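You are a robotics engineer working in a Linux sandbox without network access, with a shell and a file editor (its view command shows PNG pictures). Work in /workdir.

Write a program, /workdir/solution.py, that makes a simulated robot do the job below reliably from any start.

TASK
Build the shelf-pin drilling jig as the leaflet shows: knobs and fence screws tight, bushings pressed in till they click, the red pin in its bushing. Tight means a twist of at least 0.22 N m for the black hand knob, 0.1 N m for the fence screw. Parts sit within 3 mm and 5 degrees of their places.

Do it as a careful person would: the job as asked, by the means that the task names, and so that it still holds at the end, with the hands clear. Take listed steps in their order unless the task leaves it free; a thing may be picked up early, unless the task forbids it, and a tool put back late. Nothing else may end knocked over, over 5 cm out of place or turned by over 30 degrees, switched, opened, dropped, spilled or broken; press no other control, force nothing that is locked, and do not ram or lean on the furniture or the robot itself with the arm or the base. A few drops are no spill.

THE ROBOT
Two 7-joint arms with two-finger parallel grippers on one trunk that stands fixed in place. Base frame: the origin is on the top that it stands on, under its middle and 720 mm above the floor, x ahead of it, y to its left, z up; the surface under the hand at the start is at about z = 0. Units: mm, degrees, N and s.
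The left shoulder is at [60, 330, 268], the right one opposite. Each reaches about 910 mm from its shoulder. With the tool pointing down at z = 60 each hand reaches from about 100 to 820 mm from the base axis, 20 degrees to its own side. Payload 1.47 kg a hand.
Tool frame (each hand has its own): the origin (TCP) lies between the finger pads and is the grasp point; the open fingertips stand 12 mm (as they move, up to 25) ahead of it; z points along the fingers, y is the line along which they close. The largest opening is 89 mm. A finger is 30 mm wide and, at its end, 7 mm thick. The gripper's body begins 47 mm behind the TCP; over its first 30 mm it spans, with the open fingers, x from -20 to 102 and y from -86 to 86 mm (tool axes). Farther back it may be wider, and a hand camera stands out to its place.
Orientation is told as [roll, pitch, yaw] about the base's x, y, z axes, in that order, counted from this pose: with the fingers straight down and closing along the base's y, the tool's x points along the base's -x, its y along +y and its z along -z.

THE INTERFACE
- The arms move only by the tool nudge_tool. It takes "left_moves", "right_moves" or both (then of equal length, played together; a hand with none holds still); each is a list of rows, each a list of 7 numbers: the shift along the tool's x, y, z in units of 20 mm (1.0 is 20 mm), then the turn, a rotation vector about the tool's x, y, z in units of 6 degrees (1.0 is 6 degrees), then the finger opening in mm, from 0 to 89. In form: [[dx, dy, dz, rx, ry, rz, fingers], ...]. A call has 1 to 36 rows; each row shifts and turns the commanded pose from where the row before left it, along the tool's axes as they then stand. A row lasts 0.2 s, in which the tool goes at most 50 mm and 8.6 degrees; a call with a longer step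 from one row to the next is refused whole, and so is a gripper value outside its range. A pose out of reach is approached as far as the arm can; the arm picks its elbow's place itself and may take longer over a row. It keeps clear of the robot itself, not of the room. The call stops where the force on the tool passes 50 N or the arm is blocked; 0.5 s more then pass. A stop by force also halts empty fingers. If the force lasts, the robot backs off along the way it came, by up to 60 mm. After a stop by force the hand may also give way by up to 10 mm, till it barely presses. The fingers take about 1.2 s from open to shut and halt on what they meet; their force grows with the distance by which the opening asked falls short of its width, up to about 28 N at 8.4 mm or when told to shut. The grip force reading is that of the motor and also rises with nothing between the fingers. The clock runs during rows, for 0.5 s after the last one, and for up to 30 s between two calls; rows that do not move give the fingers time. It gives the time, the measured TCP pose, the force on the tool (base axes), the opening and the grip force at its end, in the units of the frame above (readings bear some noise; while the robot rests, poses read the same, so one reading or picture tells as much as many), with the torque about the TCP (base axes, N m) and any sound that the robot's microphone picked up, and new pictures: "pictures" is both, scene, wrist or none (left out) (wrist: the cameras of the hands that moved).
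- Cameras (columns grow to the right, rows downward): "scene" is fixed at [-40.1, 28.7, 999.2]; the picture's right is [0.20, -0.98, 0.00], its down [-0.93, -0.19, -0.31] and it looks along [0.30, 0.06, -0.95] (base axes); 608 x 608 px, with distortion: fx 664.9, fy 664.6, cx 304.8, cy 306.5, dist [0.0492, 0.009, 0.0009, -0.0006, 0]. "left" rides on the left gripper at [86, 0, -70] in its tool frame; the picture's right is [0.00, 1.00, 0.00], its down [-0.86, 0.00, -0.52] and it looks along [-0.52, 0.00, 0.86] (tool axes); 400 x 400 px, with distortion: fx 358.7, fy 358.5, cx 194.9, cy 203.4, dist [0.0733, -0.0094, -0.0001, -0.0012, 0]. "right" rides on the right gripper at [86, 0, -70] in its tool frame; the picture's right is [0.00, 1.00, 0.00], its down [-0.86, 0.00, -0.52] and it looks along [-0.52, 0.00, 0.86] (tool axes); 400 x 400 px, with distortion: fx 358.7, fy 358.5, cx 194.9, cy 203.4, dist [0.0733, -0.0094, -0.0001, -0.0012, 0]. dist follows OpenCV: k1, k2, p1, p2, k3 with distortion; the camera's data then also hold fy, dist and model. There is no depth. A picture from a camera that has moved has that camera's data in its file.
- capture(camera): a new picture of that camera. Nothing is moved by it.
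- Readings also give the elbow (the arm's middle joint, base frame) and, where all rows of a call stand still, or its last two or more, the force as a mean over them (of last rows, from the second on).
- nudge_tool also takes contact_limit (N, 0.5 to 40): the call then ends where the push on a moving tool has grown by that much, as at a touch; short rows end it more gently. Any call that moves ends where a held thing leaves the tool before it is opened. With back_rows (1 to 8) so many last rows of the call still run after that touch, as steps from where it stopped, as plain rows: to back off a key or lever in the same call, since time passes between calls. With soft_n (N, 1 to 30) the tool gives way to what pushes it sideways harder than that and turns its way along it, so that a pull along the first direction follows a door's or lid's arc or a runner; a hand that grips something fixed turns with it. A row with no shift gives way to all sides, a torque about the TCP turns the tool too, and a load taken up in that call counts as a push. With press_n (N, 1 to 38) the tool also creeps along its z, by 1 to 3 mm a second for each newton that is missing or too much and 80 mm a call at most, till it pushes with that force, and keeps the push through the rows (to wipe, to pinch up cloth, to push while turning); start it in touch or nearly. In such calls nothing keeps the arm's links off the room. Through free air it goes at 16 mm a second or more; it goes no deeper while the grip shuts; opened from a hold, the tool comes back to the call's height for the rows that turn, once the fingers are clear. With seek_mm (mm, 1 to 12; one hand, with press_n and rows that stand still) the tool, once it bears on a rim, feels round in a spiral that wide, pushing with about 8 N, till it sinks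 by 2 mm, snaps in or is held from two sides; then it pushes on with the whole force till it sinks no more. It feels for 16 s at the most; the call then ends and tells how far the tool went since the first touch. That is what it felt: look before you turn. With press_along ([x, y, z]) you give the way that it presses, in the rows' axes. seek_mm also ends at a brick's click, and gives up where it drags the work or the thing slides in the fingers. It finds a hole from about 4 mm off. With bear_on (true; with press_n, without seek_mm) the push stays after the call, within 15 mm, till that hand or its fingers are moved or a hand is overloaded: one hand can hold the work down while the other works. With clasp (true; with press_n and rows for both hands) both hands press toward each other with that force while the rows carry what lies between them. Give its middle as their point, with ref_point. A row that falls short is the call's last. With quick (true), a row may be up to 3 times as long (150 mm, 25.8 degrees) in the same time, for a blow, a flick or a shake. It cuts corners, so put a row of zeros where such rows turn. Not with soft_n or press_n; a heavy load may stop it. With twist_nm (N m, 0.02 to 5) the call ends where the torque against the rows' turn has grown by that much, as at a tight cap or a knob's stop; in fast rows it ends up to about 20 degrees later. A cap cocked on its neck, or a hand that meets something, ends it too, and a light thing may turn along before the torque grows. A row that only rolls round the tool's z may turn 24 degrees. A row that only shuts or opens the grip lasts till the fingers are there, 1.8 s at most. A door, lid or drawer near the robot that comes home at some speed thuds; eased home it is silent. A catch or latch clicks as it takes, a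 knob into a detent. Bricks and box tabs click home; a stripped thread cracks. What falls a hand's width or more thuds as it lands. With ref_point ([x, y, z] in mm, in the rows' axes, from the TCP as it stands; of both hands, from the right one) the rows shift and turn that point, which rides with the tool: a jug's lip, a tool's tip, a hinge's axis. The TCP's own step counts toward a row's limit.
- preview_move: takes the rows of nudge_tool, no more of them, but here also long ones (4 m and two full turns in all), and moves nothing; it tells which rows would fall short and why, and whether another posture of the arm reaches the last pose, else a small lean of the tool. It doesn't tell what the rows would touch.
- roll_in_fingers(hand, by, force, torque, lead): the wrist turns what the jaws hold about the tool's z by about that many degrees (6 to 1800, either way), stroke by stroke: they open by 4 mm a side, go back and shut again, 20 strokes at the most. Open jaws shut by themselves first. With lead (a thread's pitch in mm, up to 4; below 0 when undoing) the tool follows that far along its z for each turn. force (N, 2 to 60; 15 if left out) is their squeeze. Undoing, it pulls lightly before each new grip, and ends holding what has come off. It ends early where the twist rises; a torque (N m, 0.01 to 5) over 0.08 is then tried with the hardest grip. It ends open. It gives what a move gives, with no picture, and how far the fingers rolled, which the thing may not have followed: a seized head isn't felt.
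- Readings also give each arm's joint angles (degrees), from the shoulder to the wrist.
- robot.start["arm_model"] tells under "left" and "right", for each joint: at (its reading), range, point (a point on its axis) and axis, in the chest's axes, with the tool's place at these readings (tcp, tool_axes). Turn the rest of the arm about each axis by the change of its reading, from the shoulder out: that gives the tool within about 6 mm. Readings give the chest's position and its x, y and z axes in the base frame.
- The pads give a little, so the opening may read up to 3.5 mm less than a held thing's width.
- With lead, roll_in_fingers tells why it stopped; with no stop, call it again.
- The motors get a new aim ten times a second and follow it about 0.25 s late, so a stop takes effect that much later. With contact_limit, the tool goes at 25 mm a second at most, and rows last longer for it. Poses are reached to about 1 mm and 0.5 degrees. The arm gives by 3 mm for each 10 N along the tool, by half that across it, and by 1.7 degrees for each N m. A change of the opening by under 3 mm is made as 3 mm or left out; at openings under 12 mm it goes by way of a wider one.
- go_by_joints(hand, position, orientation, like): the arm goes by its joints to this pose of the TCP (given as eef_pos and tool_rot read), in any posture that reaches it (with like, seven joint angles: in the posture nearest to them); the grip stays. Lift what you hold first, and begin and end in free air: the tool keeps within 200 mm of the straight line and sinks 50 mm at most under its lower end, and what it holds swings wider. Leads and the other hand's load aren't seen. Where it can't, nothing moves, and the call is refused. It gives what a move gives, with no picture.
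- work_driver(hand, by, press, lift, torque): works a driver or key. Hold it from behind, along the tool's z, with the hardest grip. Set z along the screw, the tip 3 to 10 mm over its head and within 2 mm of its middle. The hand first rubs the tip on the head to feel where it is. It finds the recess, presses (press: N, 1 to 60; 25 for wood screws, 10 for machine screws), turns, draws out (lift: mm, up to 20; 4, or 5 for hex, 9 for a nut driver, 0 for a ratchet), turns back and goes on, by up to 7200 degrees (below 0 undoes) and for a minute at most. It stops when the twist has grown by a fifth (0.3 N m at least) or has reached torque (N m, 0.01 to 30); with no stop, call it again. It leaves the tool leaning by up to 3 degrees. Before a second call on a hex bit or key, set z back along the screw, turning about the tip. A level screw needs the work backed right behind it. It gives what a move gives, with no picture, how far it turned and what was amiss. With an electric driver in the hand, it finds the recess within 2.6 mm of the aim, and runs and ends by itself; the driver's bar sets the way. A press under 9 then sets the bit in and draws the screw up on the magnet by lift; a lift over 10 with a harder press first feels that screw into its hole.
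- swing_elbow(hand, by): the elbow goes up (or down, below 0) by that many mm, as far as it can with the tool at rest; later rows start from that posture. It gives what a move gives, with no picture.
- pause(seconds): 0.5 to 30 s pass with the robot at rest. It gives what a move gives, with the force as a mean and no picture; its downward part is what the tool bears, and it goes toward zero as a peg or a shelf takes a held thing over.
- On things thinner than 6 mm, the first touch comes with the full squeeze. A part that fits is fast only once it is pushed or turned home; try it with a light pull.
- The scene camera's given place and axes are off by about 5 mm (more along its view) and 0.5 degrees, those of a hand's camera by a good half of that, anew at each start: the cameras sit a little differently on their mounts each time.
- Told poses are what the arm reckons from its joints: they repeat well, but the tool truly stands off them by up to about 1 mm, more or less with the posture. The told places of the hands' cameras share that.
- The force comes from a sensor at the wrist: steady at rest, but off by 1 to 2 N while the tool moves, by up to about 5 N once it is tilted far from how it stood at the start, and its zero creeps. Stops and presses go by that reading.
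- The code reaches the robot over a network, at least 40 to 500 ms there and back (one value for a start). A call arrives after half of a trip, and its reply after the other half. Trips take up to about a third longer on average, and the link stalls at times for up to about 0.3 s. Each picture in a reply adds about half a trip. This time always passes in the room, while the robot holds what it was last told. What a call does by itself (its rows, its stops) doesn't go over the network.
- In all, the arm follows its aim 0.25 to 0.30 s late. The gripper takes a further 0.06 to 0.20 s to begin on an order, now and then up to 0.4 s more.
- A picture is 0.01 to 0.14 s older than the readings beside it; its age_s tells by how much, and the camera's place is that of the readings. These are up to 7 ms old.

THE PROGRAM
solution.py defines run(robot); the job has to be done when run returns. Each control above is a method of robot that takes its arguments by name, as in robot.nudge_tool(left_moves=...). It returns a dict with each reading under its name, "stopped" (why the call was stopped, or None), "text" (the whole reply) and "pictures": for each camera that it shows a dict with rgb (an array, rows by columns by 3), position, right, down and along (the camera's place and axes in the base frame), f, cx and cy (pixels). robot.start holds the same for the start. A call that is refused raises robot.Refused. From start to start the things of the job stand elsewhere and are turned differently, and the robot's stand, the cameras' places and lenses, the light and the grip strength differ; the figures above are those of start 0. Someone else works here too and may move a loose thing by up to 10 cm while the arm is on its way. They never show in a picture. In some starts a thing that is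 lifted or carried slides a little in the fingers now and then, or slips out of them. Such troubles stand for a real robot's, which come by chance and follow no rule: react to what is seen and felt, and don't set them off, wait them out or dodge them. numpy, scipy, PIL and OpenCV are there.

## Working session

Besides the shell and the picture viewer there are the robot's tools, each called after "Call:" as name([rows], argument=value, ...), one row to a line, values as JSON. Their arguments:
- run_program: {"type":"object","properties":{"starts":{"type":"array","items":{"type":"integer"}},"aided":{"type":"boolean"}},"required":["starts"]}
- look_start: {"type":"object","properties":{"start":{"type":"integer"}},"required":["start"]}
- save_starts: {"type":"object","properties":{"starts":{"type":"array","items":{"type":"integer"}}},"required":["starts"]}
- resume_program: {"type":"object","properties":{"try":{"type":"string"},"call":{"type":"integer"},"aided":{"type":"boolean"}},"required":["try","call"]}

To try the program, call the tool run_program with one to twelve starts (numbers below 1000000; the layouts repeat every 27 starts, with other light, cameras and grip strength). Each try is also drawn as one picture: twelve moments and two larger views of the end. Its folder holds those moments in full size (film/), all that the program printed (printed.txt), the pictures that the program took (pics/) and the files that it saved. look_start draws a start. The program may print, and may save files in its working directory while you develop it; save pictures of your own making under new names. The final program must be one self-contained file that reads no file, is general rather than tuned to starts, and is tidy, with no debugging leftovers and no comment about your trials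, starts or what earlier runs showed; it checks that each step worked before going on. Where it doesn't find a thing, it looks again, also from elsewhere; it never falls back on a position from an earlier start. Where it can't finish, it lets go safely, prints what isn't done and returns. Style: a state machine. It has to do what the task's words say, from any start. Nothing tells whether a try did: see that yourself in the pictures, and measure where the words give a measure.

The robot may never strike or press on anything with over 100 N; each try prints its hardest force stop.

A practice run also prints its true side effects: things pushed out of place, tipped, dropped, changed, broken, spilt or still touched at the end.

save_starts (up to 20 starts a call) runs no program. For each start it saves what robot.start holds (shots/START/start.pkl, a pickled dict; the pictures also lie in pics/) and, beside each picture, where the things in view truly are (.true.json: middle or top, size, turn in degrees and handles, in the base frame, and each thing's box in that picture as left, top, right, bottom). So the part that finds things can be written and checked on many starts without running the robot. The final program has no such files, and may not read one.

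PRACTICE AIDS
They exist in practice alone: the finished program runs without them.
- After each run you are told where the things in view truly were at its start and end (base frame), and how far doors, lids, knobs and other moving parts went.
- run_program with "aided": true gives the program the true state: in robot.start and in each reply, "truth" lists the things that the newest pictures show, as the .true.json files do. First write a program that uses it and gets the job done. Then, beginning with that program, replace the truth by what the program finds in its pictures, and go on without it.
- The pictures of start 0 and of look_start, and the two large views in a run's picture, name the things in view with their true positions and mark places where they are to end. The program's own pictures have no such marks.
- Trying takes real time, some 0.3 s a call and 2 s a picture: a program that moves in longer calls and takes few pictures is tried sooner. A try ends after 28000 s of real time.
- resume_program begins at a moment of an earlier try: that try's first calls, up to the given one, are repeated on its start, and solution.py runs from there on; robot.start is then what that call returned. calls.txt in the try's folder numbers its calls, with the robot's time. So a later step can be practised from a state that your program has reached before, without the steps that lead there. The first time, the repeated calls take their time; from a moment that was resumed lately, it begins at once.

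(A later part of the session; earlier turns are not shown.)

View /workdir/m1.png

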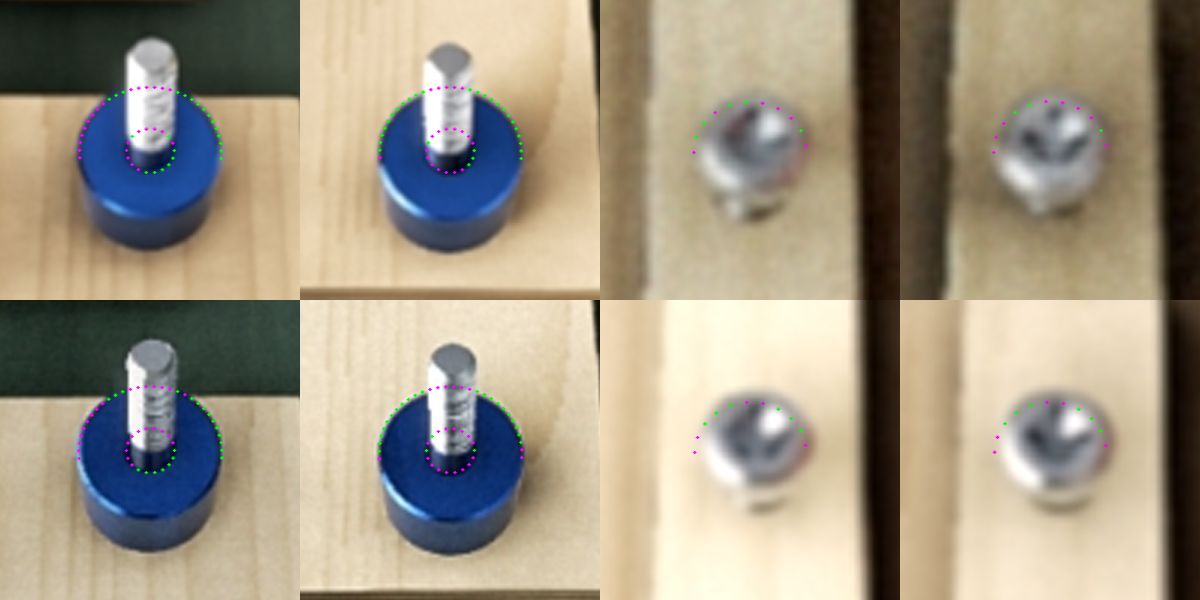

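```bash
cd /workdir; wc -l src/*.py; cat src/a_head.py src/b_view.py
```

```text
   98 src/a_head.py
  191 src/b_view.py
   92 src/c_edges.py
   79 src/d_kinds.py
  189 src/e_hand.py
  679 src/f_build.py
 1328 total
"""Builds the shelf-pin drilling jig with two arms, their wrist cameras and their sense of touch.

Lengths are in mm, angles in degrees. A pose is (x, y, heading, height of the top). A thing's own y
runs along its length; on the jig, x points from the guide bar to the fence and y to the pin's end.
"""
from collections import namedtuple
from functools import cached_property, partial

import cv2
import numpy as np
from scipy.ndimage import gaussian_filter1d, maximum_filter
from scipy.spatial.transform import Rotation

# The measures of the kit, on the jig and on the trays.
BAR_X, FENCE_X = -22, 25
STUD_YS, SCREW_YS, BUSHING_YS = (-125, 125), (70, -70), (-80, -48, -16, 16, 48, 80)
BASE_TOP, STUD_TOP, SPACER_TOP, BAR_TOP, WASHER_TOP, KNOB_TOP = 18, 74, 38, 56, 58, 80.5
BUSHING_TOP, PIN_TOP, FENCE_TOP, LOOSE_SCREW_TOP, SCREW_TOP = 65, 82, 34, 44, 38.3
PEGS, PEG_RADIUS, PEG_TOP = [(-26, 30), (-26, -30)], 7, 30
STAND_TOP, DRIVER_TOP = 70, 226
LEAFLET_HALF, LEAFLET_LENGTH, LEAFLET_LEAN = 210, 300, 26
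LOBE, THREAD_PITCH, KNOB_TWIST = 360 / 7, 1.25, 0.34


class Trouble(Exception):
    """A step did not work."""


class OutOfReach(Trouble):
    """An arm fell short of its aim."""


def turn(angle, axis="z"):
    return Rotation.from_euler(axis, angle, degrees=True).as_matrix()


def spot(pose, x, y):
    """Where the point (x, y) of a thing with this pose lies."""
    return np.asarray(pose[:2], float) + turn(pose[2])[:2, :2] @ (x, y)


def apart(one, other):
    """The level distance between two places or poses."""
    return np.hypot(one[0] - other[0], one[1] - other[1])


def bearing(start, end):
    return np.degrees(np.arctan2(end[1] - start[1], end[0] - start[0]))


def wrap(angle, period):
    return (angle + period / 2) % period - period / 2


def ramp(value, low, high):
    return np.clip((value - low) / (high - low), 0, 1)


def robust_solve(matrix, values, prior, scale):
    """Least squares that ignores outliers; gives the solution and what it leaves unexplained."""
    weights = np.ones(len(values))
    for width in (4 * scale, 2 * scale, scale, scale, scale):
        weighted = matrix.T * weights
        solution = np.linalg.solve(weighted @ matrix + np.diag(prior), weighted @ values)
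        rest = values - matrix @ solution
        weights = 1 / (1 + (rest / width) ** 2) ** 2
    return solution, rest


# ---------------------------------------------------------------- the space that things take up

Block = namedtuple("Block", "origin axes low high")


def box(pose, size):
    """The block of a thing with this half width, half length and height."""
    return Block(np.array([pose[0], pose[1], pose[3]]), turn(pose[2]), -np.array(size), np.array([*size[:2], 0]))


def post(place, top, radius, height):
    """Three blocks that make up an upright cylinder."""
    return [box((*place[:2], heading, top), (0.54 * radius, 0.93 * radius, height)) for heading in (0, 60, 120)]


def lattice(low, high, step):
    """Points that fill the box between two corners."""
    lines = [np.linspace(a, b, int(abs(b - a) / step) + 2) for a, b in zip(low, high)]
    return np.stack(np.meshgrid(*lines), -1).reshape(-1, 3)


def clearance(points, blocks):
    """The least distance from the points to the blocks, below zero where they reach in."""
    least = np.inf
    for origin, axes, low, high in blocks:
        local = (points - origin) @ axes
        out = np.maximum(low - local, local - high)
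        least = min(least, (np.linalg.norm(np.maximum(out, 0), axis=1) + np.minimum(out.max(1), 0)).min())
    return least
# ---------------------------------------------------------------- pictures

class View:
    """A wrist picture with the camera's pose, the tool's pose and what stands in front of the lens."""

    def __init__(self, picture, correction, tcp, tool, blocks):
        self.picture, self.tcp, self.tool, self.blocks = picture, tcp, tool, list(blocks)
        self.rgb = np.asarray(picture["rgb"], np.float32) / 255
        self.linear = self.rgb ** 2.2
        self.remount(correction)

    def remount(self, correction):
        """Shifts and turns the told camera pose, in the camera's own axes."""
        told = camera_axes(self.picture)
        self.eye = np.array(self.picture["position"], float) + told @ correction[:3]
        self.axes = told @ Rotation.from_rotvec(correction[3:]).as_matrix()

    def pixels(self, points):
        lens = self.picture
        ahead = (points - self.eye) @ self.axes
        x, y = (np.clip(ahead[..., k] / np.maximum(ahead[..., 2], 1), -1.5, 1.5) for k in (0, 1))
        k1, k2, p1, p2, k3 = lens.get("dist", [0] * 5)
        r2 = x * x + y * y
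        radial = 1 + r2 * (k1 + r2 * (k2 + r2 * k3))
        u = lens["f"] * (x * radial + 2 * p1 * x * y + p2 * (r2 + 2 * x * x)) + lens["cx"]
        v = lens.get("fy", lens["f"]) * (y * radial + p1 * (r2 + 2 * y * y) + 2 * p2 * x * y) + lens["cy"]
        return u.astype(np.float32), v.astype(np.float32)

    def sample(self, image, points):
        """The image's values at a two-dimensional array of points in space."""
        return cv2.remap(image, *self.pixels(points), cv2.INTER_CUBIC, borderMode=cv2.BORDER_REPLICATE)

    def sees(self, points, blocks=()):
        """Which points lie in the picture with nothing known in front of them."""
        u, v = self.pixels(points)
        rows, columns = self.rgb.shape[:2]
        clear = (u > 4) & (v > 4) & (u < columns - 5) & (v < rows - 5)
        for origin, axes, low, high in (*self.blocks, *blocks):
            start, ray = (self.eye - origin) @ axes, (points - self.eye) @ axes + 1e-9
            first, second = (low - start) / ray, (high - start) / ray
            enter, leave = np.minimum(first, second).max(-1), np.maximum(first, second).min(-1)
            clear &= ~((enter < leave) & (enter > 0) & (enter < 0.98))
        return clear

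    @cached_property
    def colours(self):
        """For each pixel, how much it looks like each of the colours of the job."""
        red, green, blue = cv2.split(cv2.GaussianBlur(self.rgb, (0, 0), 0.7))

        def lead(one, other):
            return (one - other) / (one + other + 0.04)

        is_blue = ramp(lead(blue, green), 0.06, 0.14) * ramp(lead(blue, red), 0.15, 0.3)
        is_table = ramp(lead(green, red), 0.03, 0.08) * ramp(lead(green, blue), -0.08, -0.02)
        is_red = ramp(lead(red, green), 0.15, 0.26)
        is_wood = ramp(lead(red, blue), 0.05, 0.12) * (1 - is_table)
        other = (1 - is_table) * (1 - is_blue) * (1 - is_red)
        return {"table": is_table, "blue": is_blue, "red": is_red, "other": other,
                "wood": is_wood * (1 - is_red), "grey": other * (1 - is_wood),
                "orange": ramp(lead(red, blue), 0.33, 0.45) * ramp(lead(red, green), 0.1, 0.16),
                "light": np.log(red + green + 0.1)}


def camera_axes(picture):
    axes = np.array([picture["right"], picture["down"], picture["along"]], float).T
    return Rotation.from_matrix(axes).as_matrix()


# ---------------------------------------------------------------- finding things by their colours

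class Chart:
    """Views laid onto one level plane, in which shapes are looked for."""

    def __init__(self, views, centre, half, height, step):
        half = np.broadcast_to(half, 2)
        self.xs, self.ys = (centre[k] + np.arange(-half[k], half[k] + step / 2, step) for k in (0, 1))
        self.points = np.stack(np.broadcast_arrays(self.xs[:, None], self.ys, float(height)), -1)
        self.step, self.views, self.maps = step, views, {}
        self.seen = [view.sees(self.points).astype(np.float32) for view in views]
        self.count = sum(self.seen)

    def colour(self, name):
        if name not in self.maps:
            self.maps[name] = sum(seen * view.sample(view.colours[name], self.points)
                                  for view, seen in zip(self.views, self.seen))
        return self.maps[name]

    def grid(self, radius, heading=0):
        """The x and y, in axes of this heading, of the cells round a point."""
        ruler = np.arange(-(radius // self.step), radius // self.step + 1) * self.step
        return np.einsum("ji,jkl->ikl", turn(heading)[:2, :2], np.meshgrid(ruler, ruler, indexing="ij"))

    def mean(self, name, shape, share=0.6):
        """A colour's mean over the shape laid at each point; NaN where too little of it is seen."""
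        kernel = shape.astype(np.float32) / shape.sum()
        total, count, seen = (cv2.filter2D(image, -1, kernel, borderType=cv2.BORDER_CONSTANT)
                              for image in (self.colour(name), self.count, np.sign(self.count)))
        return np.where(seen > share, total / np.maximum(count, 1e-3), np.nan)

    def ring(self, name, inner, outer, share=0.6):
        distance = np.hypot(*self.grid(outer))
        return self.mean(name, (distance >= inner) & (distance <= outer), share)

    def peaks(self, scores, floor, spacing, half, headings=(0,)):
        """The poses near the middle at which the scores, one for each heading, peak, and those scores."""
        scores = np.nan_to_num(scores, nan=-1)
        score, middle = scores.max(0), (self.xs.mean(), self.ys.mean())
        rows, columns = np.nonzero((score == maximum_filter(score, int(2 * spacing / self.step) | 1)) & (score > floor))
        found = []
        for row, column in sorted(zip(rows, columns), key=lambda cell: -score[cell]):
            x, y, top = self.points[row, column]
            if np.all(np.abs(np.subtract((x, y), middle)) <= half) and all(apart((x, y), o) > spacing for o, _ in found):
                found.append(((x, y, headings[scores[:, row, column].argmax()], top), min(1, score[row, column])))
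        return found


def find_board(size, colour, views, centre, half, top):
    """Poses at which a rectangle of this colour lies by itself, best first."""
    chart = Chart(views, centre, np.add(half, size[1] + 20), top, 3)
    headings, scores = np.arange(-45, 46, 3), []
    for heading in headings:
        across, along = (abs(ruler) - extent for ruler, extent in zip(chart.grid(np.hypot(*size[:2]) + 20, heading), size))
        inside, rim = (across < 0) & (along < 0), (np.maximum(across, along) > -8)
        beside = np.minimum(1, chart.mean(colour, (across > 1) & (across < 14) & (along < 0), 0.3))
        beyond = np.nan_to_num(chart.mean(colour, (along > 1) & (along < 14) & (across < 0), 0.2), nan=0.5)
        body = np.minimum(chart.mean(colour, inside), chart.mean(colour, inside & rim, 0.4))
        scores.append(body * (1 - beside) ** 1.5 * (1 - 0.4 * beyond))
    return chart.peaks(scores, 0.25, 25, half, headings)[:5]


def find_round(score, views, centre, half, top):
    """Poses at which the top of a round thing shows, best first."""
    chart = Chart(views, centre, np.add(half, 35), top, 1)
    return chart.peaks([score(chart)], 0.4, 12, half)[:12]


def find_driver(views, centre, half, top):
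    """Poses at which a cross lies on top of an upright orange body."""
    chart, *lower = (Chart(views, centre, np.add(half, 35), top - depth, 1.5) for depth in (0, 30, 60))
    cross = ramp(chart.ring("light", 9, 15) - chart.ring("light", 0, 4.5), 0.0, 0.15)
    body = ramp(sum(level.ring("orange", 10, 20, 0.3) for level in lower), 0.3, 0.9)
    face = chart.ring("wood", 9, 17) + chart.ring("red", 9, 17)
    free = ramp(chart.ring("table", 28, 34, 0.3) + chart.ring("grey", 28, 34, 0.3), 0.0, 0.3)
    return [((x, y, heading, top), score) for (x, y, _, _), score in chart.peaks([cross * body * face * free], 0.3, 12, half)[:3]
            for heading in range(-36, 37, 12)]


def find_leaflet(views, centre, half):
    """The block of the leaflet, which leans back from the line where it meets the table."""
    chart = Chart(views, centre, np.add(half, (90, LEAFLET_HALF + 40)), 0, 4)
    headings, scores = np.arange(-30, 31, 3), []
    for heading in headings:
        back, along = chart.grid(LEAFLET_HALF + 40, heading)
        beyond = abs(along) - LEAFLET_HALF
        paper = np.min([chart.mean("other", (back > 0) & (back < 60) & (abs(along - middle) < 70), 0.3)
                        for middle in (-140, 0, 140)], 0)
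        before = chart.mean("table", (back < 0) & (back > -10) & (beyond < 0), 0.4)
        beside = chart.mean("table", (back > 0) & (back < 20) & (beyond > 0) & (beyond < 30), 0.2)
        scores.append(paper ** 2 * before * (1 + np.nan_to_num(beside, nan=0.5)) / 2)
    return [Block(np.array([x, y, 0]), turn(heading) @ turn(LEAFLET_LEAN, "y"),
                  np.array([0, -LEAFLET_HALF - 8, -40]), np.array([80, LEAFLET_HALF + 8, LEAFLET_LENGTH]))
            for (x, y, heading, _), _ in chart.peaks(scores, 0.2, 40, half, headings)[:1]]


def spacer_score(chart):
    hole = ramp(chart.ring("light", 6, 12) - chart.ring("light", 0, 3), 0.0, 0.3)
    return chart.ring("blue", 6, 13) * (1 - chart.ring("blue", 22, 30, 0.3)) * (0.5 + 0.5 * hole)


def washer_score(chart):
    return chart.ring("grey", 6, 10) * (1 - chart.ring("grey", 14, 18, 0.3))


def knob_score(chart):
    brass = chart.ring("light", 4.5, 7)
    star = ramp(brass - chart.ring("light", 9, 13), 0.2, 0.7)
    bore = ramp(brass - chart.ring("light", 0, 3), 0.1, 0.5)
    return star * bore * chart.ring("grey", 9, 13) * ramp(chart.ring("table", 20, 30, 0.3), 0.1, 0.3)


def bushing_score(chart):
    bore = ramp(chart.ring("light", 4.5, 8) - chart.ring("light", 0, 2.5), 0.05, 0.4)
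    return chart.ring("grey", 4, 8) * (1 - chart.ring("grey", 11, 14, 0.3)) * bore


def pin_score(chart):
    return chart.ring("red", 5, 8.5) * (1 - chart.ring("red", 10.5, 13, 0.3)) * 1.3


def screw_score(chart):
    return chart.ring("grey", 0, 5) * (1 - chart.ring("grey", 6.5, 9, 0.3))
```

```bash
cd /workdir; cat src/c_edges.py src/d_kinds.py
```

```text
# ---------------------------------------------------------------- measuring things by their edges

# An outline lies in a thing's own axes, heights counted from its top. Its mix of red, green and blue
# falls along its normals. Where it faces the camera, the edge that shows lies lower by `drop`.
Outline = namedtuple("Outline", "points normals mix drop")
BRIGHT, RED, BLUE, STEEL, ORANGE = (1, 0, 0), (1, -1.7, 0), (-0.5, -0.5, 1), (-0.7, 0, 1), (1, 0, -2)
HIDDEN = np.nan


def circle(radius, mix, drop=0, centre=(0, 0, 0), tilt=0):
    """A round outline; with a radius below zero, that of a hole."""
    angles = np.linspace(0, 2 * np.pi, max(16, int(4 * abs(radius))), endpoint=False)
    normals = np.c_[np.cos(angles), np.sin(angles), 0 * angles]
    normals = Rotation.from_euler("y", tilt, degrees=True).apply(normals)
    return Outline(centre + radius * normals, normals, mix, drop)


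def rectangle(size, mix, drop=0, shrink=0):
    points, normals = [], []
    for axis, sign in ((0, 1), (0, -1), (1, 1), (1, -1)):
        normal, half = sign * np.eye(3)[axis], size[1 - axis]
        for along in np.linspace(3 - half, half - 3, max(8, int(half / 2))):
            points.append(normal * (size[axis] - shrink) + along * np.eye(3)[1 - axis])
            normals.append(normal)
    return Outline(np.array(points), np.array(normals), mix, drop)


def edge_offsets(view, mix, points, normals, reach):
    """How far along each normal the mix falls most steeply; NaN where there is no clear edge."""
    steps = np.arange(-reach - 0.4, reach + 0.5, 0.2)
    lines = points[:, None] + steps[:, None] * normals[:, None]
    sideways = np.cross(normals, (0, 0, 0.5))[:, None]
    light = sum(view.sample(view.linear, lines + k * sideways) for k in (-1, 0, 1)) / 3
    fall = -gaussian_filter1d(light @ mix, 1.5, axis=1, order=1, mode="nearest") / 0.2
    rows, peak = np.arange(len(points)), fall[:, 2:-2].argmax(1) + 2
    before, most, after = (fall[rows, peak + k] for k in (-1, 0, 1))
    clear = (most >= np.maximum(before, after)) & (most > 0.05 * (light[rows, peak] @ np.abs(mix)) + 0.002)
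    return np.where(clear, steps[peak] + 0.1 * (before - after) / np.minimum(before - 2 * most + after, -1e-9), np.nan)


def edge_equations(view, outlines, pose, reach, blocks):
    """One row for each edge point in sight: how the pose and the camera's mount move it, and its offset."""
    origin, rows = np.array([pose[0], pose[1], pose[3]]), [np.zeros((0, 11))]
    coarse = max(1, np.linalg.norm(view.eye - origin) / 220)
    for points, normals, mix, drop in outlines:
        points, normals = origin + points @ turn(pose[2]).T, normals @ turn(pose[2]).T
        facing = ((view.eye - points) * normals).sum(1) > 0
        points[facing, 2] -= drop
        use = np.isfinite(points[:, 2])
        use[use] = view.sees(points[use], blocks)
        if use.any():
            points, normals = points[use], normals[use]
            rays = points - view.eye
            across = np.cross(np.cross(normals, (0, 0, 1)), rays)
            across /= (across * normals).sum(1, keepdims=True)
            rows.append(np.c_[across[:, :2], np.radians(np.cross(points - origin, across)[:, 2]), across[:, 2],
                              -across @ view.axes, -np.cross(rays, across) @ view.axes,
                              edge_offsets(view, np.array(mix, float), points, normals, reach * coarse)])
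    return np.vstack(rows) / coarse


def fit(views, outlines, pose, reach=4, blocks=(), free=(1, 1, 0, 0)):
    """Moves the pose's free figures till the outlines lie on the edges; also gives the share that does."""
    pose, prior = np.array(pose, float), np.where(free, 0.05, 1e9)
    for span in (reach, max(reach / 2, 1.5), 1.5, 1.0):
        rows = np.vstack([edge_equations(view, outlines, pose, span, blocks) for view in views])
        found = rows[np.isfinite(rows[:, -1])]
        if len(found) < 8:
            return pose, 0.0
        shift, rest = robust_solve(found[:, :4], found[:, -1], prior, span / 3)
        pose += shift * free
    return pose, np.sum(abs(rest) < 0.5) / len(rows)


def fit_mount(views, things):
    """The correction of a camera's mount under which all views agree on where the things lie."""
    correction, poses = np.zeros(6), np.array([pose for _, pose in things], float)
    for span in (8, 6, 4, 2, 1.2, 1.2):
        rows = []
        for view in views:
            view.remount(correction)
            for k, (outlines, _) in enumerate(things):
                own = edge_equations(view, outlines, poses[k], span, ())
                rows.append(np.c_[np.kron(np.eye(len(things))[k], own[:, :3]), own[:, 4:]])
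        rows = np.vstack(rows)
        found = rows[np.isfinite(rows[:, -1])]
        shift, rest = robust_solve(found[:, :-1], found[:, -1], np.full(found.shape[1] - 1, 1e-3), span / 4)
        poses[:, :3] += shift[:-6].reshape(-1, 3)
        correction += shift[-6:]
    return correction, np.sum(abs(rest) < 0.5) / max(len(rows), 1)


# ---------------------------------------------------------------- the things of the job

# size: half width, half length and height. tops: the heights at which its top may be met.
# bite: how far below its top the fingertips take it.
Kind = namedtuple("Kind", "name size outlines search tops bite")


def board(name, size, colour, outlines, bite=0):
    return Kind(name, size, outlines, partial(find_board, size, colour), (size[2],), bite)


def disc(name, radius, height, score, outlines, tops, bite):
    return Kind(name, (radius, radius, height), outlines, partial(find_round, score), tops, bite)


def holes(radius, ys, x=0, depth=0):
    return [circle(-radius, BRIGHT, centre=(x, y, -depth)) for y in ys]


BASE = board("base", (55, 146, BASE_TOP), "other",
             [rectangle((55, 146), BRIGHT, HIDDEN, 0.4), *holes(3.5, SCREW_YS, FENCE_X, 4)])
BASE_CLOSE_UP = [rectangle((55, 146), BRIGHT, 0, 0.4), *BASE.outlines[1:]]
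BAR = board("guide bar", (18, 143, 18), "red",
            [rectangle((18, 143), RED, 18, 0.1), *holes(6.2, BUSHING_YS), *holes(4.4, STUD_YS)], 14)
FENCE = board("fence", (10, 100, 20), "other", [rectangle((10, 100), BRIGHT, HIDDEN, 0.3), *holes(3.3, SCREW_YS)], 12)
BUSHING_TRAY = board("bushing tray", (45, 72.5, 24), "other", [rectangle((45, 72.5), BRIGHT, HIDDEN, 0.3)])
PARTS_TRAY = board("parts tray", (45, 72.5, 18), "other", [rectangle((45, 72.5), BRIGHT, HIDDEN, 0.3)])
SPACER = disc("spacer", 14, 20, spacer_score, [circle(13.7, BLUE, HIDDEN), circle(-4.6, BLUE)], (20,), 14)
WASHER = disc("washer", 12, 2, washer_score, [circle(11.7, STEEL, 0.3)], (20, PEG_TOP, 2), 5)
LEANING_WASHER = WASHER._replace(name="leaning washer", outlines=[circle(11.7, STEEL, 0.3, tilt=29)], tops=(25.4,))
KNOB = disc("knob", 17, 22.5, knob_score, [circle(7.6, BRIGHT), circle(-4.4, BRIGHT)], (22.5,), 13.5)
BUSHING = disc("bushing", 9, 25, bushing_score, [circle(8.6, STEEL, HIDDEN)], (33,), 6.5)
PIN = disc("pin", 9, 47, pin_score, [circle(9, RED, 13.5, (0, 0, -1.5))], (49,), 13)
SCREW = disc("screw", 5.4, 34, screw_score, [circle(5.3, STEEL, HIDDEN, (0, 0, -0.5))], (38,), 7)
DRIVER = Kind("driver", (21, 21, 220), [rectangle((20, 20), ORANGE, HIDDEN)], find_driver, (DRIVER_TOP,), 49.5)


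class Thing:
    """A thing of some kind at some pose. Its colours fit by `score`, and this `share` of its edges shows."""

    def __init__(self, kind, pose, score=1.0, share=1.0):
        self.kind, self.pose, self.score, self.share = kind, np.array(pose, float), score, share

    @property
    def is_round(self):
        return self.kind.size[0] == self.kind.size[1] and self.kind is not DRIVER

    @property
    def blocks(self):
        size = self.kind.size
        return post(self.pose, self.pose[3], size[0], size[2]) if self.is_round else [box(self.pose, size)]

    def measured(self, views, reach=4, blocks=()):
        pose, share = fit(views, self.kind.outlines, self.pose, reach, blocks, (1, 1, not self.is_round, 0))
        return Thing(self.kind, pose, self.score, share)


def find(kind, views, centre, half, pegs=(), least=0.5):
    """The things of this kind that the views show round this place, best first."""
    guesses = [Thing(kind, *guess) for top in kind.tops for guess in kind.search(views, centre, half, top)]
    things = [guess.measured(views, reach) for guess in guesses for reach in (2, 5)]
    if kind is WASHER:
        things += [leaning_washer(views, guess, peg) for guess in guesses for peg in pegs
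                   if 8 < apart(guess.pose, peg) < 24]
    found = []
    for thing in sorted(things, key=lambda thing: -thing.share * thing.score):
        if thing.share > least and all(apart(thing.pose, other.pose) > 1.7 * kind.size[0] for other in found):
            found.append(thing)
    return found


def leaning_washer(views, washer, peg):
    """The washer, taken to lean with its high edge on this peg."""
    for reach in (5, 2):
        pose = (*washer.pose[:2], bearing(peg, washer.pose), *LEANING_WASHER.tops)
        washer = Thing(LEANING_WASHER, pose, washer.score).measured(views, reach)
    return washer
```

```bash
cd /workdir; cat src/e_hand.py; cat dev.py; cat build.sh ed.py res.py tr.sh pic.sh
```

```text
# ---------------------------------------------------------------- the hands

DOWN = np.diag([-1.0, 1.0, -1.0])
SHOULDERS = {"left": (60, 330), "right": (60, -330)}
WIDE, ALONG = 89, -90
LOW, HIGH = 160, 320

# A held thing: its kind, where the middle of its top lies in tool axes, its heading less the tool's
# yaw, and the hand's place and yaw when it took the thing.
Load = namedtuple("Load", "kind offset skew origin yaw")


def fingertips(opening):
    """How far the fingertips stand ahead of the TCP."""
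    return np.interp(opening, (28, 36, 45, 60, 89), (25.2, 24.6, 23.5, 21.2, 12.3))


def hand_shape(opening):
    """Points that fill the fingers and the body of a hand, in tool axes."""
    half, tip = opening / 2, fingertips(opening)
    finger = np.vstack([lattice((-14.5, half, tip - 17), (14.5, half + 7, tip), 4),
                        lattice((-15, half, tip - 38), (15, half + 12, tip - 17), 6),
                        lattice((-20, half, -47), (20, half + 24, tip - 38), 12),
                        lattice((-20, 0, -77), (20, half + 42, -47), 12)])
    return np.vstack([finger, finger * (1, -1, 1), lattice((20, -35, -110), (110, 35, -47), 18),
                      lattice((-45, -45, -250), (45, 45, -77), 30)])


class Hand:
    """An arm with its gripper and its camera. The tool always points down; its yaw is not wrapped."""

    def __init__(self, robot, side):
        self.robot, self.side, self.reply = robot, side, robot.start
        self.correction, self.bias, self.lens_to_tcp = np.zeros(6), np.zeros(3), None
        self.aim, self.axes, self.load = self.tcp, self.tool, None
        self.opening = min(WIDE, float(self.width))

    def reading(self, name):
        return np.array(self.reply[f"{self.side}_{name}"], float)

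    @property
    def tcp(self):
        return self.reading("eef_pos") - self.bias

    @property
    def tool(self):
        return Rotation.from_euler("xyz", self.reading("tool_rot"), degrees=True).as_matrix() @ DOWN

    @property
    def width(self):
        return self.reading("gripper_width")

    @property
    def twist(self):
        return self.reading("wrist_torque")[2]

    @property
    def heard_click(self):
        return any(sound in str(self.reply.get("heard")) for sound in ("click", "snap"))

    @property
    def yaw(self):
        """The yaw that is thought commanded, with as many whole turns as the wrist has made."""
        wrist = self.reading("joint angles")[6] * (1 if self.side == "left" else -1)
        near = bearing(SHOULDERS[self.side], self.tcp) - 180 + wrist
        return near + wrap(bearing((0, 0), -self.axes[:2, 0]) - near, 360)

    def reaches(self, place):
        """Whether the arm stretches as far as this place."""
        return np.hypot(apart(place, SHOULDERS[self.side]), place[2] - 32) < 700

    def yaw_range(self, place):
        """The yaws that the wrist allows over this place."""
        azimuth = bearing(SHOULDERS[self.side], place)
        return azimuth - 345, azimuth - 12

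    def shape(self, place, axes, opening=None):
        """Points that fill the hand and its load with the TCP at this place."""
        points = hand_shape(self.width if opening is None else opening)
        if self.load:
            x, y, height = self.load.kind.size
            own = lattice((-x, -y, -height), (x, y, 0), 20) @ (DOWN @ turn(self.load.skew)).T
            points = np.vstack([points, self.load.offset + own])
        return place + points @ axes.T

    def note(self, reply, lost=False):
        """Takes in a reply, and draws the pose that is thought commanded towards the measured one."""
        self.reply = reply
        error = Rotation.from_matrix(self.tool @ self.axes.T).as_rotvec()
        lost = lost or np.linalg.norm(self.tcp - self.aim) > 3 or np.degrees(np.linalg.norm(error)) > 4
        if lost or np.linalg.norm(self.reading("contact_force")) < 2.5:
            trust = 1 if lost else 0.5
            self.aim = self.aim + trust * (self.tcp - self.aim)
            self.axes = Rotation.from_rotvec(trust * error).as_matrix() @ self.axes

    def play(self, path, **options):
        """Runs a list of (place, tool axes) as rows; tells whether the robot stopped it."""
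        for first in range(0, len(path), 36):
            rows = []
            for place, axes in path[first:first + 36]:
                shift = self.axes.T @ (place - self.aim) / 20
                spin = Rotation.from_matrix(self.axes.T @ axes).as_rotvec(degrees=True) / 6
                rows.append([float(value) for value in (*shift, *spin, self.opening)])
                self.aim, self.axes = place, axes
            self.reply = self.robot.nudge_tool(**{f"{self.side}_moves": rows}, **options)
            if self.reply["stopped"]:
                break
        self.note(self.reply, lost=bool(self.reply["stopped"]))
        return bool(self.reply["stopped"])

    def line(self, waypoints, step, spin=8):
        """The path through a list of (place, yaw), in short enough rows."""
        path, start, yaw = [], self.aim, self.yaw
        for end, end_yaw in waypoints:
            end = np.array(end, float)
            count = int(np.ceil(max(np.linalg.norm(end - start) / step, abs(end_yaw - yaw) / spin, 1)))
            places, yaws = np.linspace(start, end, count + 1)[1:], np.linspace(yaw, end_yaw, count + 1)[1:]
            path += [(place, turn(angle) @ DOWN) for place, angle in zip(places, yaws)]
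            start, yaw = end, end_yaw
        return path

    def follow(self, path, **options):
        """Plays a path and checks that the arm got to its end, unless the robot stopped it; tells whether it did."""
        stopped = self.play(path, **options)
        if not stopped and np.linalg.norm(self.tcp - path[-1][0]) > 6:
            raise OutOfReach(f"the {self.side} hand did not get to its place")
        return stopped

    def move(self, *waypoints, step=40):
        """Goes through free air by a list of (place, yaw)."""
        path = self.line(waypoints, step)
        if self.follow(path + path[-1:]):
            raise Trouble(f"the {self.side} hand was stopped on its way")

    def settle(self, place, yaw):
        """Goes a short way, and corrects till the hand is measured to be there."""
        place = np.array(place, float)
        self.move((place, yaw), step=15)
        for _ in range(3):
            shift, error = place - self.tcp, Rotation.from_matrix(turn(yaw) @ DOWN @ self.tool.T).as_rotvec()
            if np.linalg.norm(shift * (1, 1, 0.5)) < 0.5 and np.degrees(np.linalg.norm(error)) < 0.5:
                break
            self.play([(self.aim + 0.6 * shift, Rotation.from_rotvec(0.6 * error).as_matrix() @ self.axes)])

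    def glide(self, place, step, limit=None):
        """Goes straight to a place without turning; tells whether a touch of `limit` newtons ended that."""
        places = np.linspace(self.aim, place, int(np.linalg.norm(place - self.aim) / step) + 2)[1:]
        return self.follow([(place, self.axes) for place in places], **({"contact_limit": limit} if limit else {}))

    def slide(self, height, step, limit=None):
        """Glides up or down."""
        return self.glide(np.array([*self.aim[:2], height]), step, limit)

    def roll(self, angle, spin=23, **options):
        """Turns clockwise, seen from above; tells whether the robot stopped that."""
        angles = np.linspace(0, angle, int(abs(angle) / spin) + 2)[1:]
        return self.play([(self.aim, self.axes @ turn(part)) for part in angles], **options)

    def seek(self):
        """Feels round for a hole with the held thing, and pushes it in."""
        rows = [[0, 0, 0, 0, 0, 0, self.opening]] * 2
        self.note(self.robot.nudge_tool(**{f"{self.side}_moves": rows}, press_n=6, seek_mm=3), lost=True)

    def grip(self, opening):
        self.opening = opening
        self.play([(self.aim, self.axes)])

    def look(self):
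        picture = self.robot.capture(camera=self.side)["pictures"][self.side]
        tcp, half, tip = self.tcp, self.width / 2, fingertips(self.width)
        if self.lens_to_tcp is not None:
            tcp[:2] = (picture["position"] + camera_axes(picture) @ self.lens_to_tcp)[:2]
        margin = 7 if self.lens_to_tcp is None else 1.5
        fingers = [Block(tcp, self.tool, np.array([-15, low, -60]) - margin, np.array([15, high, tip]) + margin)
                   for low, high in ((half, half + 40), (-half - 40, -half))]
        return View(picture, self.correction, tcp, self.tool, fingers)

    def calibrate(self, views, correction):
        """Takes the camera's correction, and ties the pose readings to the camera's poses in these views."""
        matrix = np.vstack([np.c_[np.eye(3, 2), camera_axes(view.picture)] for view in views])
        gaps = np.concatenate([view.tcp - view.picture["position"] for view in views])
        solution = np.linalg.lstsq(matrix, gaps, rcond=None)[0]
        self.correction, self.lens_to_tcp = correction, solution[2:]
        self.shift_readings((*solution[:2], 0))

    def shift_readings(self, excess):
        self.bias, self.aim = self.bias + excess, self.aim - excess


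# ======== development wrapper
import pickle as _pk, time as _time, traceback as _tb
_run=run
def run(robot):
    f=open('trace.txt','w'); G=globals(); S={'n':0,'t':0,'pic':0,'T':{}}; views=[]
    def log(*a): print(*a,file=f,flush=True)
    def fm(a,d=1): return '['+' '.join(f'{x:.{d}f}' for x in np.ravel(a))+']'
    def truth(r):
        for t in r.get('truth',[]):
            key=(t['name'],tuple(t['centre']),t.get('tilt'))
            if key not in S['T']: S['T'][key]=1; log('      T',t['name'],t['centre'],t.get('yaw'),t.get('tilt'))
    class P:
        start=robot.start; Refused=robot.Refused
        def __getattr__(s,name):
            def call(**kw):
                r=getattr(robot,name)(**kw); S['n']+=1
                if name=='capture': S['pic']+=1; truth(r); return r
                h='left' if 'left_moves' in kw else 'right' if 'right_moves' in kw else kw.get('hand'); S['t']=r['time_s']
                import sys; fr=sys._getframe(1); names=[]
                while fr and len(names)<3:
                    if fr.f_code.co_name not in('play','w','<lambda>','<listcomp>','follow','glide'): names.append(fr.f_code.co_name)
                    fr=fr.f_back
                log(f"#{S['n']} {r['time_s']:.0f} {h[0]} {names[1]}.{names[0]}",fm(r[h+'_eef_pos']),fm(r[h+'_tool_rot']),'F'+fm(r[h+'_contact_force']),'Tz%.2f'%r[h+'_wrist_torque'][2],'w',r[h+'_gripper_width'],r.get('heard',''),('STOP '+r['stopped'][:150]) if r['stopped'] else '')
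                known=('time_s','stopped','text','pictures','truth','heard','chest position','chest axes')
                extra={k:v for k,v in r.items() if k not in known and not k.startswith(('left','right','stop'))}
                if extra: log('      X',extra)
                if name=='work_driver' or (kw.get('twist_nm') and not r['stopped'] and r['time_s']-S.get('t0',0)<2.5): log(r['text'][:200],'...',r['text'][r['text'].find('chest axes'):])
                S['t0']=r['time_s']
                return r
            return call
    _look=Hand.look
    def look(h):
        v=_look(h); v.n=S['pic']; views.append(dict(n=v.n,call=S['n'],side=h.side,cor=h.correction,tcp=v.tcp,tool=v.tool,blocks=[tuple(b) for b in v.blocks],width=float(h.width),state=S.get('state'),load=h.load and (h.load.kind.name,h.load.offset,h.load.skew)))
        log('   look',v.n); return v
    Hand.look=look
    _fit=G['fit']
    def fit(vs,outlines,pose,*a,**k):
        p,q=_fit(vs,outlines,pose,*a,**k)
        import sys; fr=sys._getframe(1); n=fr.f_code.co_name
        if n=='measured': n=fr.f_locals['self'].kind.name+'/'+fr.f_back.f_code.co_name
        if not n.endswith(('find','<listcomp>','leaning_washer')): log('   fit',n,[v.n for v in vs],fm(p,2),'d',fm(p[:3]-np.array(pose[:3]),2),'%.2f'%q)
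        return p,q
    G['fit']=fit
    _find=G['find']
    def find(kind,vs,*a,**k):
        T=_find(kind,vs,*a,**k); log('   find',kind.name,[v.n for v in vs],*['%s%s %.2f*%.2f'%(fm(t.pose),'L' if t.kind is LEANING_WASHER else '',t.share,t.score) for t in T[:8]]); return T
    G['find']=find
    _cal=Hand.calibrate
    def cal(h,vs,c): _cal(h,vs,c); log('   cal',fm(c[:3]),fm(np.degrees(c[3:])),fm(h.bias,2),fm(h.lens_to_tcp,2))
    Hand.calibrate=cal
    import io as _io, base64 as _b64
    names={}
    for k,v in list(G.items()):
        if isinstance(v,(Kind,Seat)) or (isinstance(v,type) and k in ('Thing','Hand','Load','Block','Trouble','OutOfReach','Seat')): names[k]=v
        elif k.endswith('_SEATS'): names.update({f'{k}{i}':x for i,x in enumerate(v)})
    ids={id(v):k for k,v in names.items()}
    class Pk(_pk.Pickler):
        def persistent_id(s,o): return 'robot' if isinstance(o,P) else ids.get(id(o))
    class Up(_pk.Unpickler):
        def persistent_load(s,k): return S['P'] if k=='robot' else names[k]
    def save(b,name):
        if b.troubles: return
        for h in (b.left,b.right): h.reply={k:v for k,v in h.reply.items() if k not in ('pictures','truth','arm_model')}
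        o=_io.BytesIO(); Pk(o).dump(b.__dict__); saved[name]=(S['n'],_b64.b64encode(o.getvalue()).decode()); _pk.dump(saved,open('states.pkl','wb'))
    saved={}
    if RESUME:
        S['n']=RESUME[1]; _init=Builder.__init__
        def init(b,r): _init(b,r); b.__dict__.update(Up(_io.BytesIO(_b64.b64decode(RESUME[2]))).load())
        Builder.__init__=init
    _states=Builder.states
    def states(b):
        A=_states(b); S['b']=b
        if RESUME: K=list(A); A={k:A[k] for k in K[K.index(RESUME[0]):]}
        def wrapd(name,fn):
            def w():
                log('==',name,'call',S['n'],'t',S['t']); S['state']=name
                save(b,name)
                if name==STOP_AT: raise SystemExit
                try: fn()
                except Exception as e: log('!!',name,repr(e)); raise
            return w
        return {k:wrapd(k,v) for k,v in A.items()}
    Builder.states=states
    truth(robot.start); t0=_time.process_time()
    S['P']=P()
    try: _run(S['P'])
    except SystemExit: pass
    except Exception: log(_tb.format_exc()); print(_tb.format_exc()[-600:])
    _pk.dump(views,open('views.pkl','wb')); print('calls',S['n'],'t',S['t'],'cpu %.0f'%(_time.process_time()-t0))
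STOP_AT=None; RESUME=None
#!/bin/bash
cd /workdir; cat src/a_head.py src/b_view.py src/c_edges.py src/d_kinds.py src/e_hand.py src/f_build.py > prog.py
if [ "$1" = final ]; then cp prog.py solution.py; else cat prog.py dev.py > solution.py; fi
python -m pyflakes prog.py 2>/dev/null; python -c "import prog"
def sub(p,pairs):
    p='/workdir/src/'+p; s=open(p).read()
    for a,b in pairs:
        if isinstance(a,tuple):
            i=s.index(a[0]); j=s.index(a[1],i); s=s[:i]+b+s[j:]
        else:
            assert s.count(a)==1,(a,s.count(a)); s=s.replace(a,b)
    open(p,'w').write(s)
import sys,pickle,os
# res.py run "state" ["stop state"]
os.system('/workdir/build.sh'); n,b=pickle.load(open(f'/workdir/runs/{sys.argv[1]}/states.pkl','rb'))[sys.argv[2]]
open('/workdir/solution.py','a').write(f"\nRESUME=({sys.argv[2]!r},{n},{b!r})\nSTOP_AT={(sys.argv[3] if len(sys.argv)>3 else None)!r}\n"); print('call',n)
#!/bin/bash
# tr.sh run from to [exclude] : compact trace
sed -n "/== $2/,/== ${3:-zzzz}/p" /workdir/runs/$1/trace.txt | grep -v "${4:-\.settle\|travel.move\|^   look\|^      T}" | sed 's/STOP stopped in row/STOP/; s/(.* hand): the force on the tool changed.*/touch/; s/-0.0 /0 /g; s/ 0.0 / 0 /g; s/\[0.0 /[0 /g; s/ Tz-\?0.0[012]//; s/\[-\?0\(\.[0-5]\)\? -\?0\(\.[0-5]\)\? \(-\?[0-9.]*\)\] F/y\3 F/; s/ F\[-\?0\(\.[0-9]\)\? -\?0\(\.[0-9]\)\? -\?0\(\.[0-9]\)\?\]//' | cut -c1-${W:-150}
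#!/bin/bash
# pic.sh run cols scale n1 n2 ... -> montage of the looks with these numbers
r=$1; c=$2; s=$3; shift 3; F=()
for n in "$@"; do F+=("runs/$r/pics/$(ls runs/$r/pics | grep png | grep -v '^000' | sort -n | sed -n ${n}p)"); done
echo ${F[@]} | sed 's/runs[^ ]*pics.//g'; python montr.py m1.png $c $s "${F[@]}"
```

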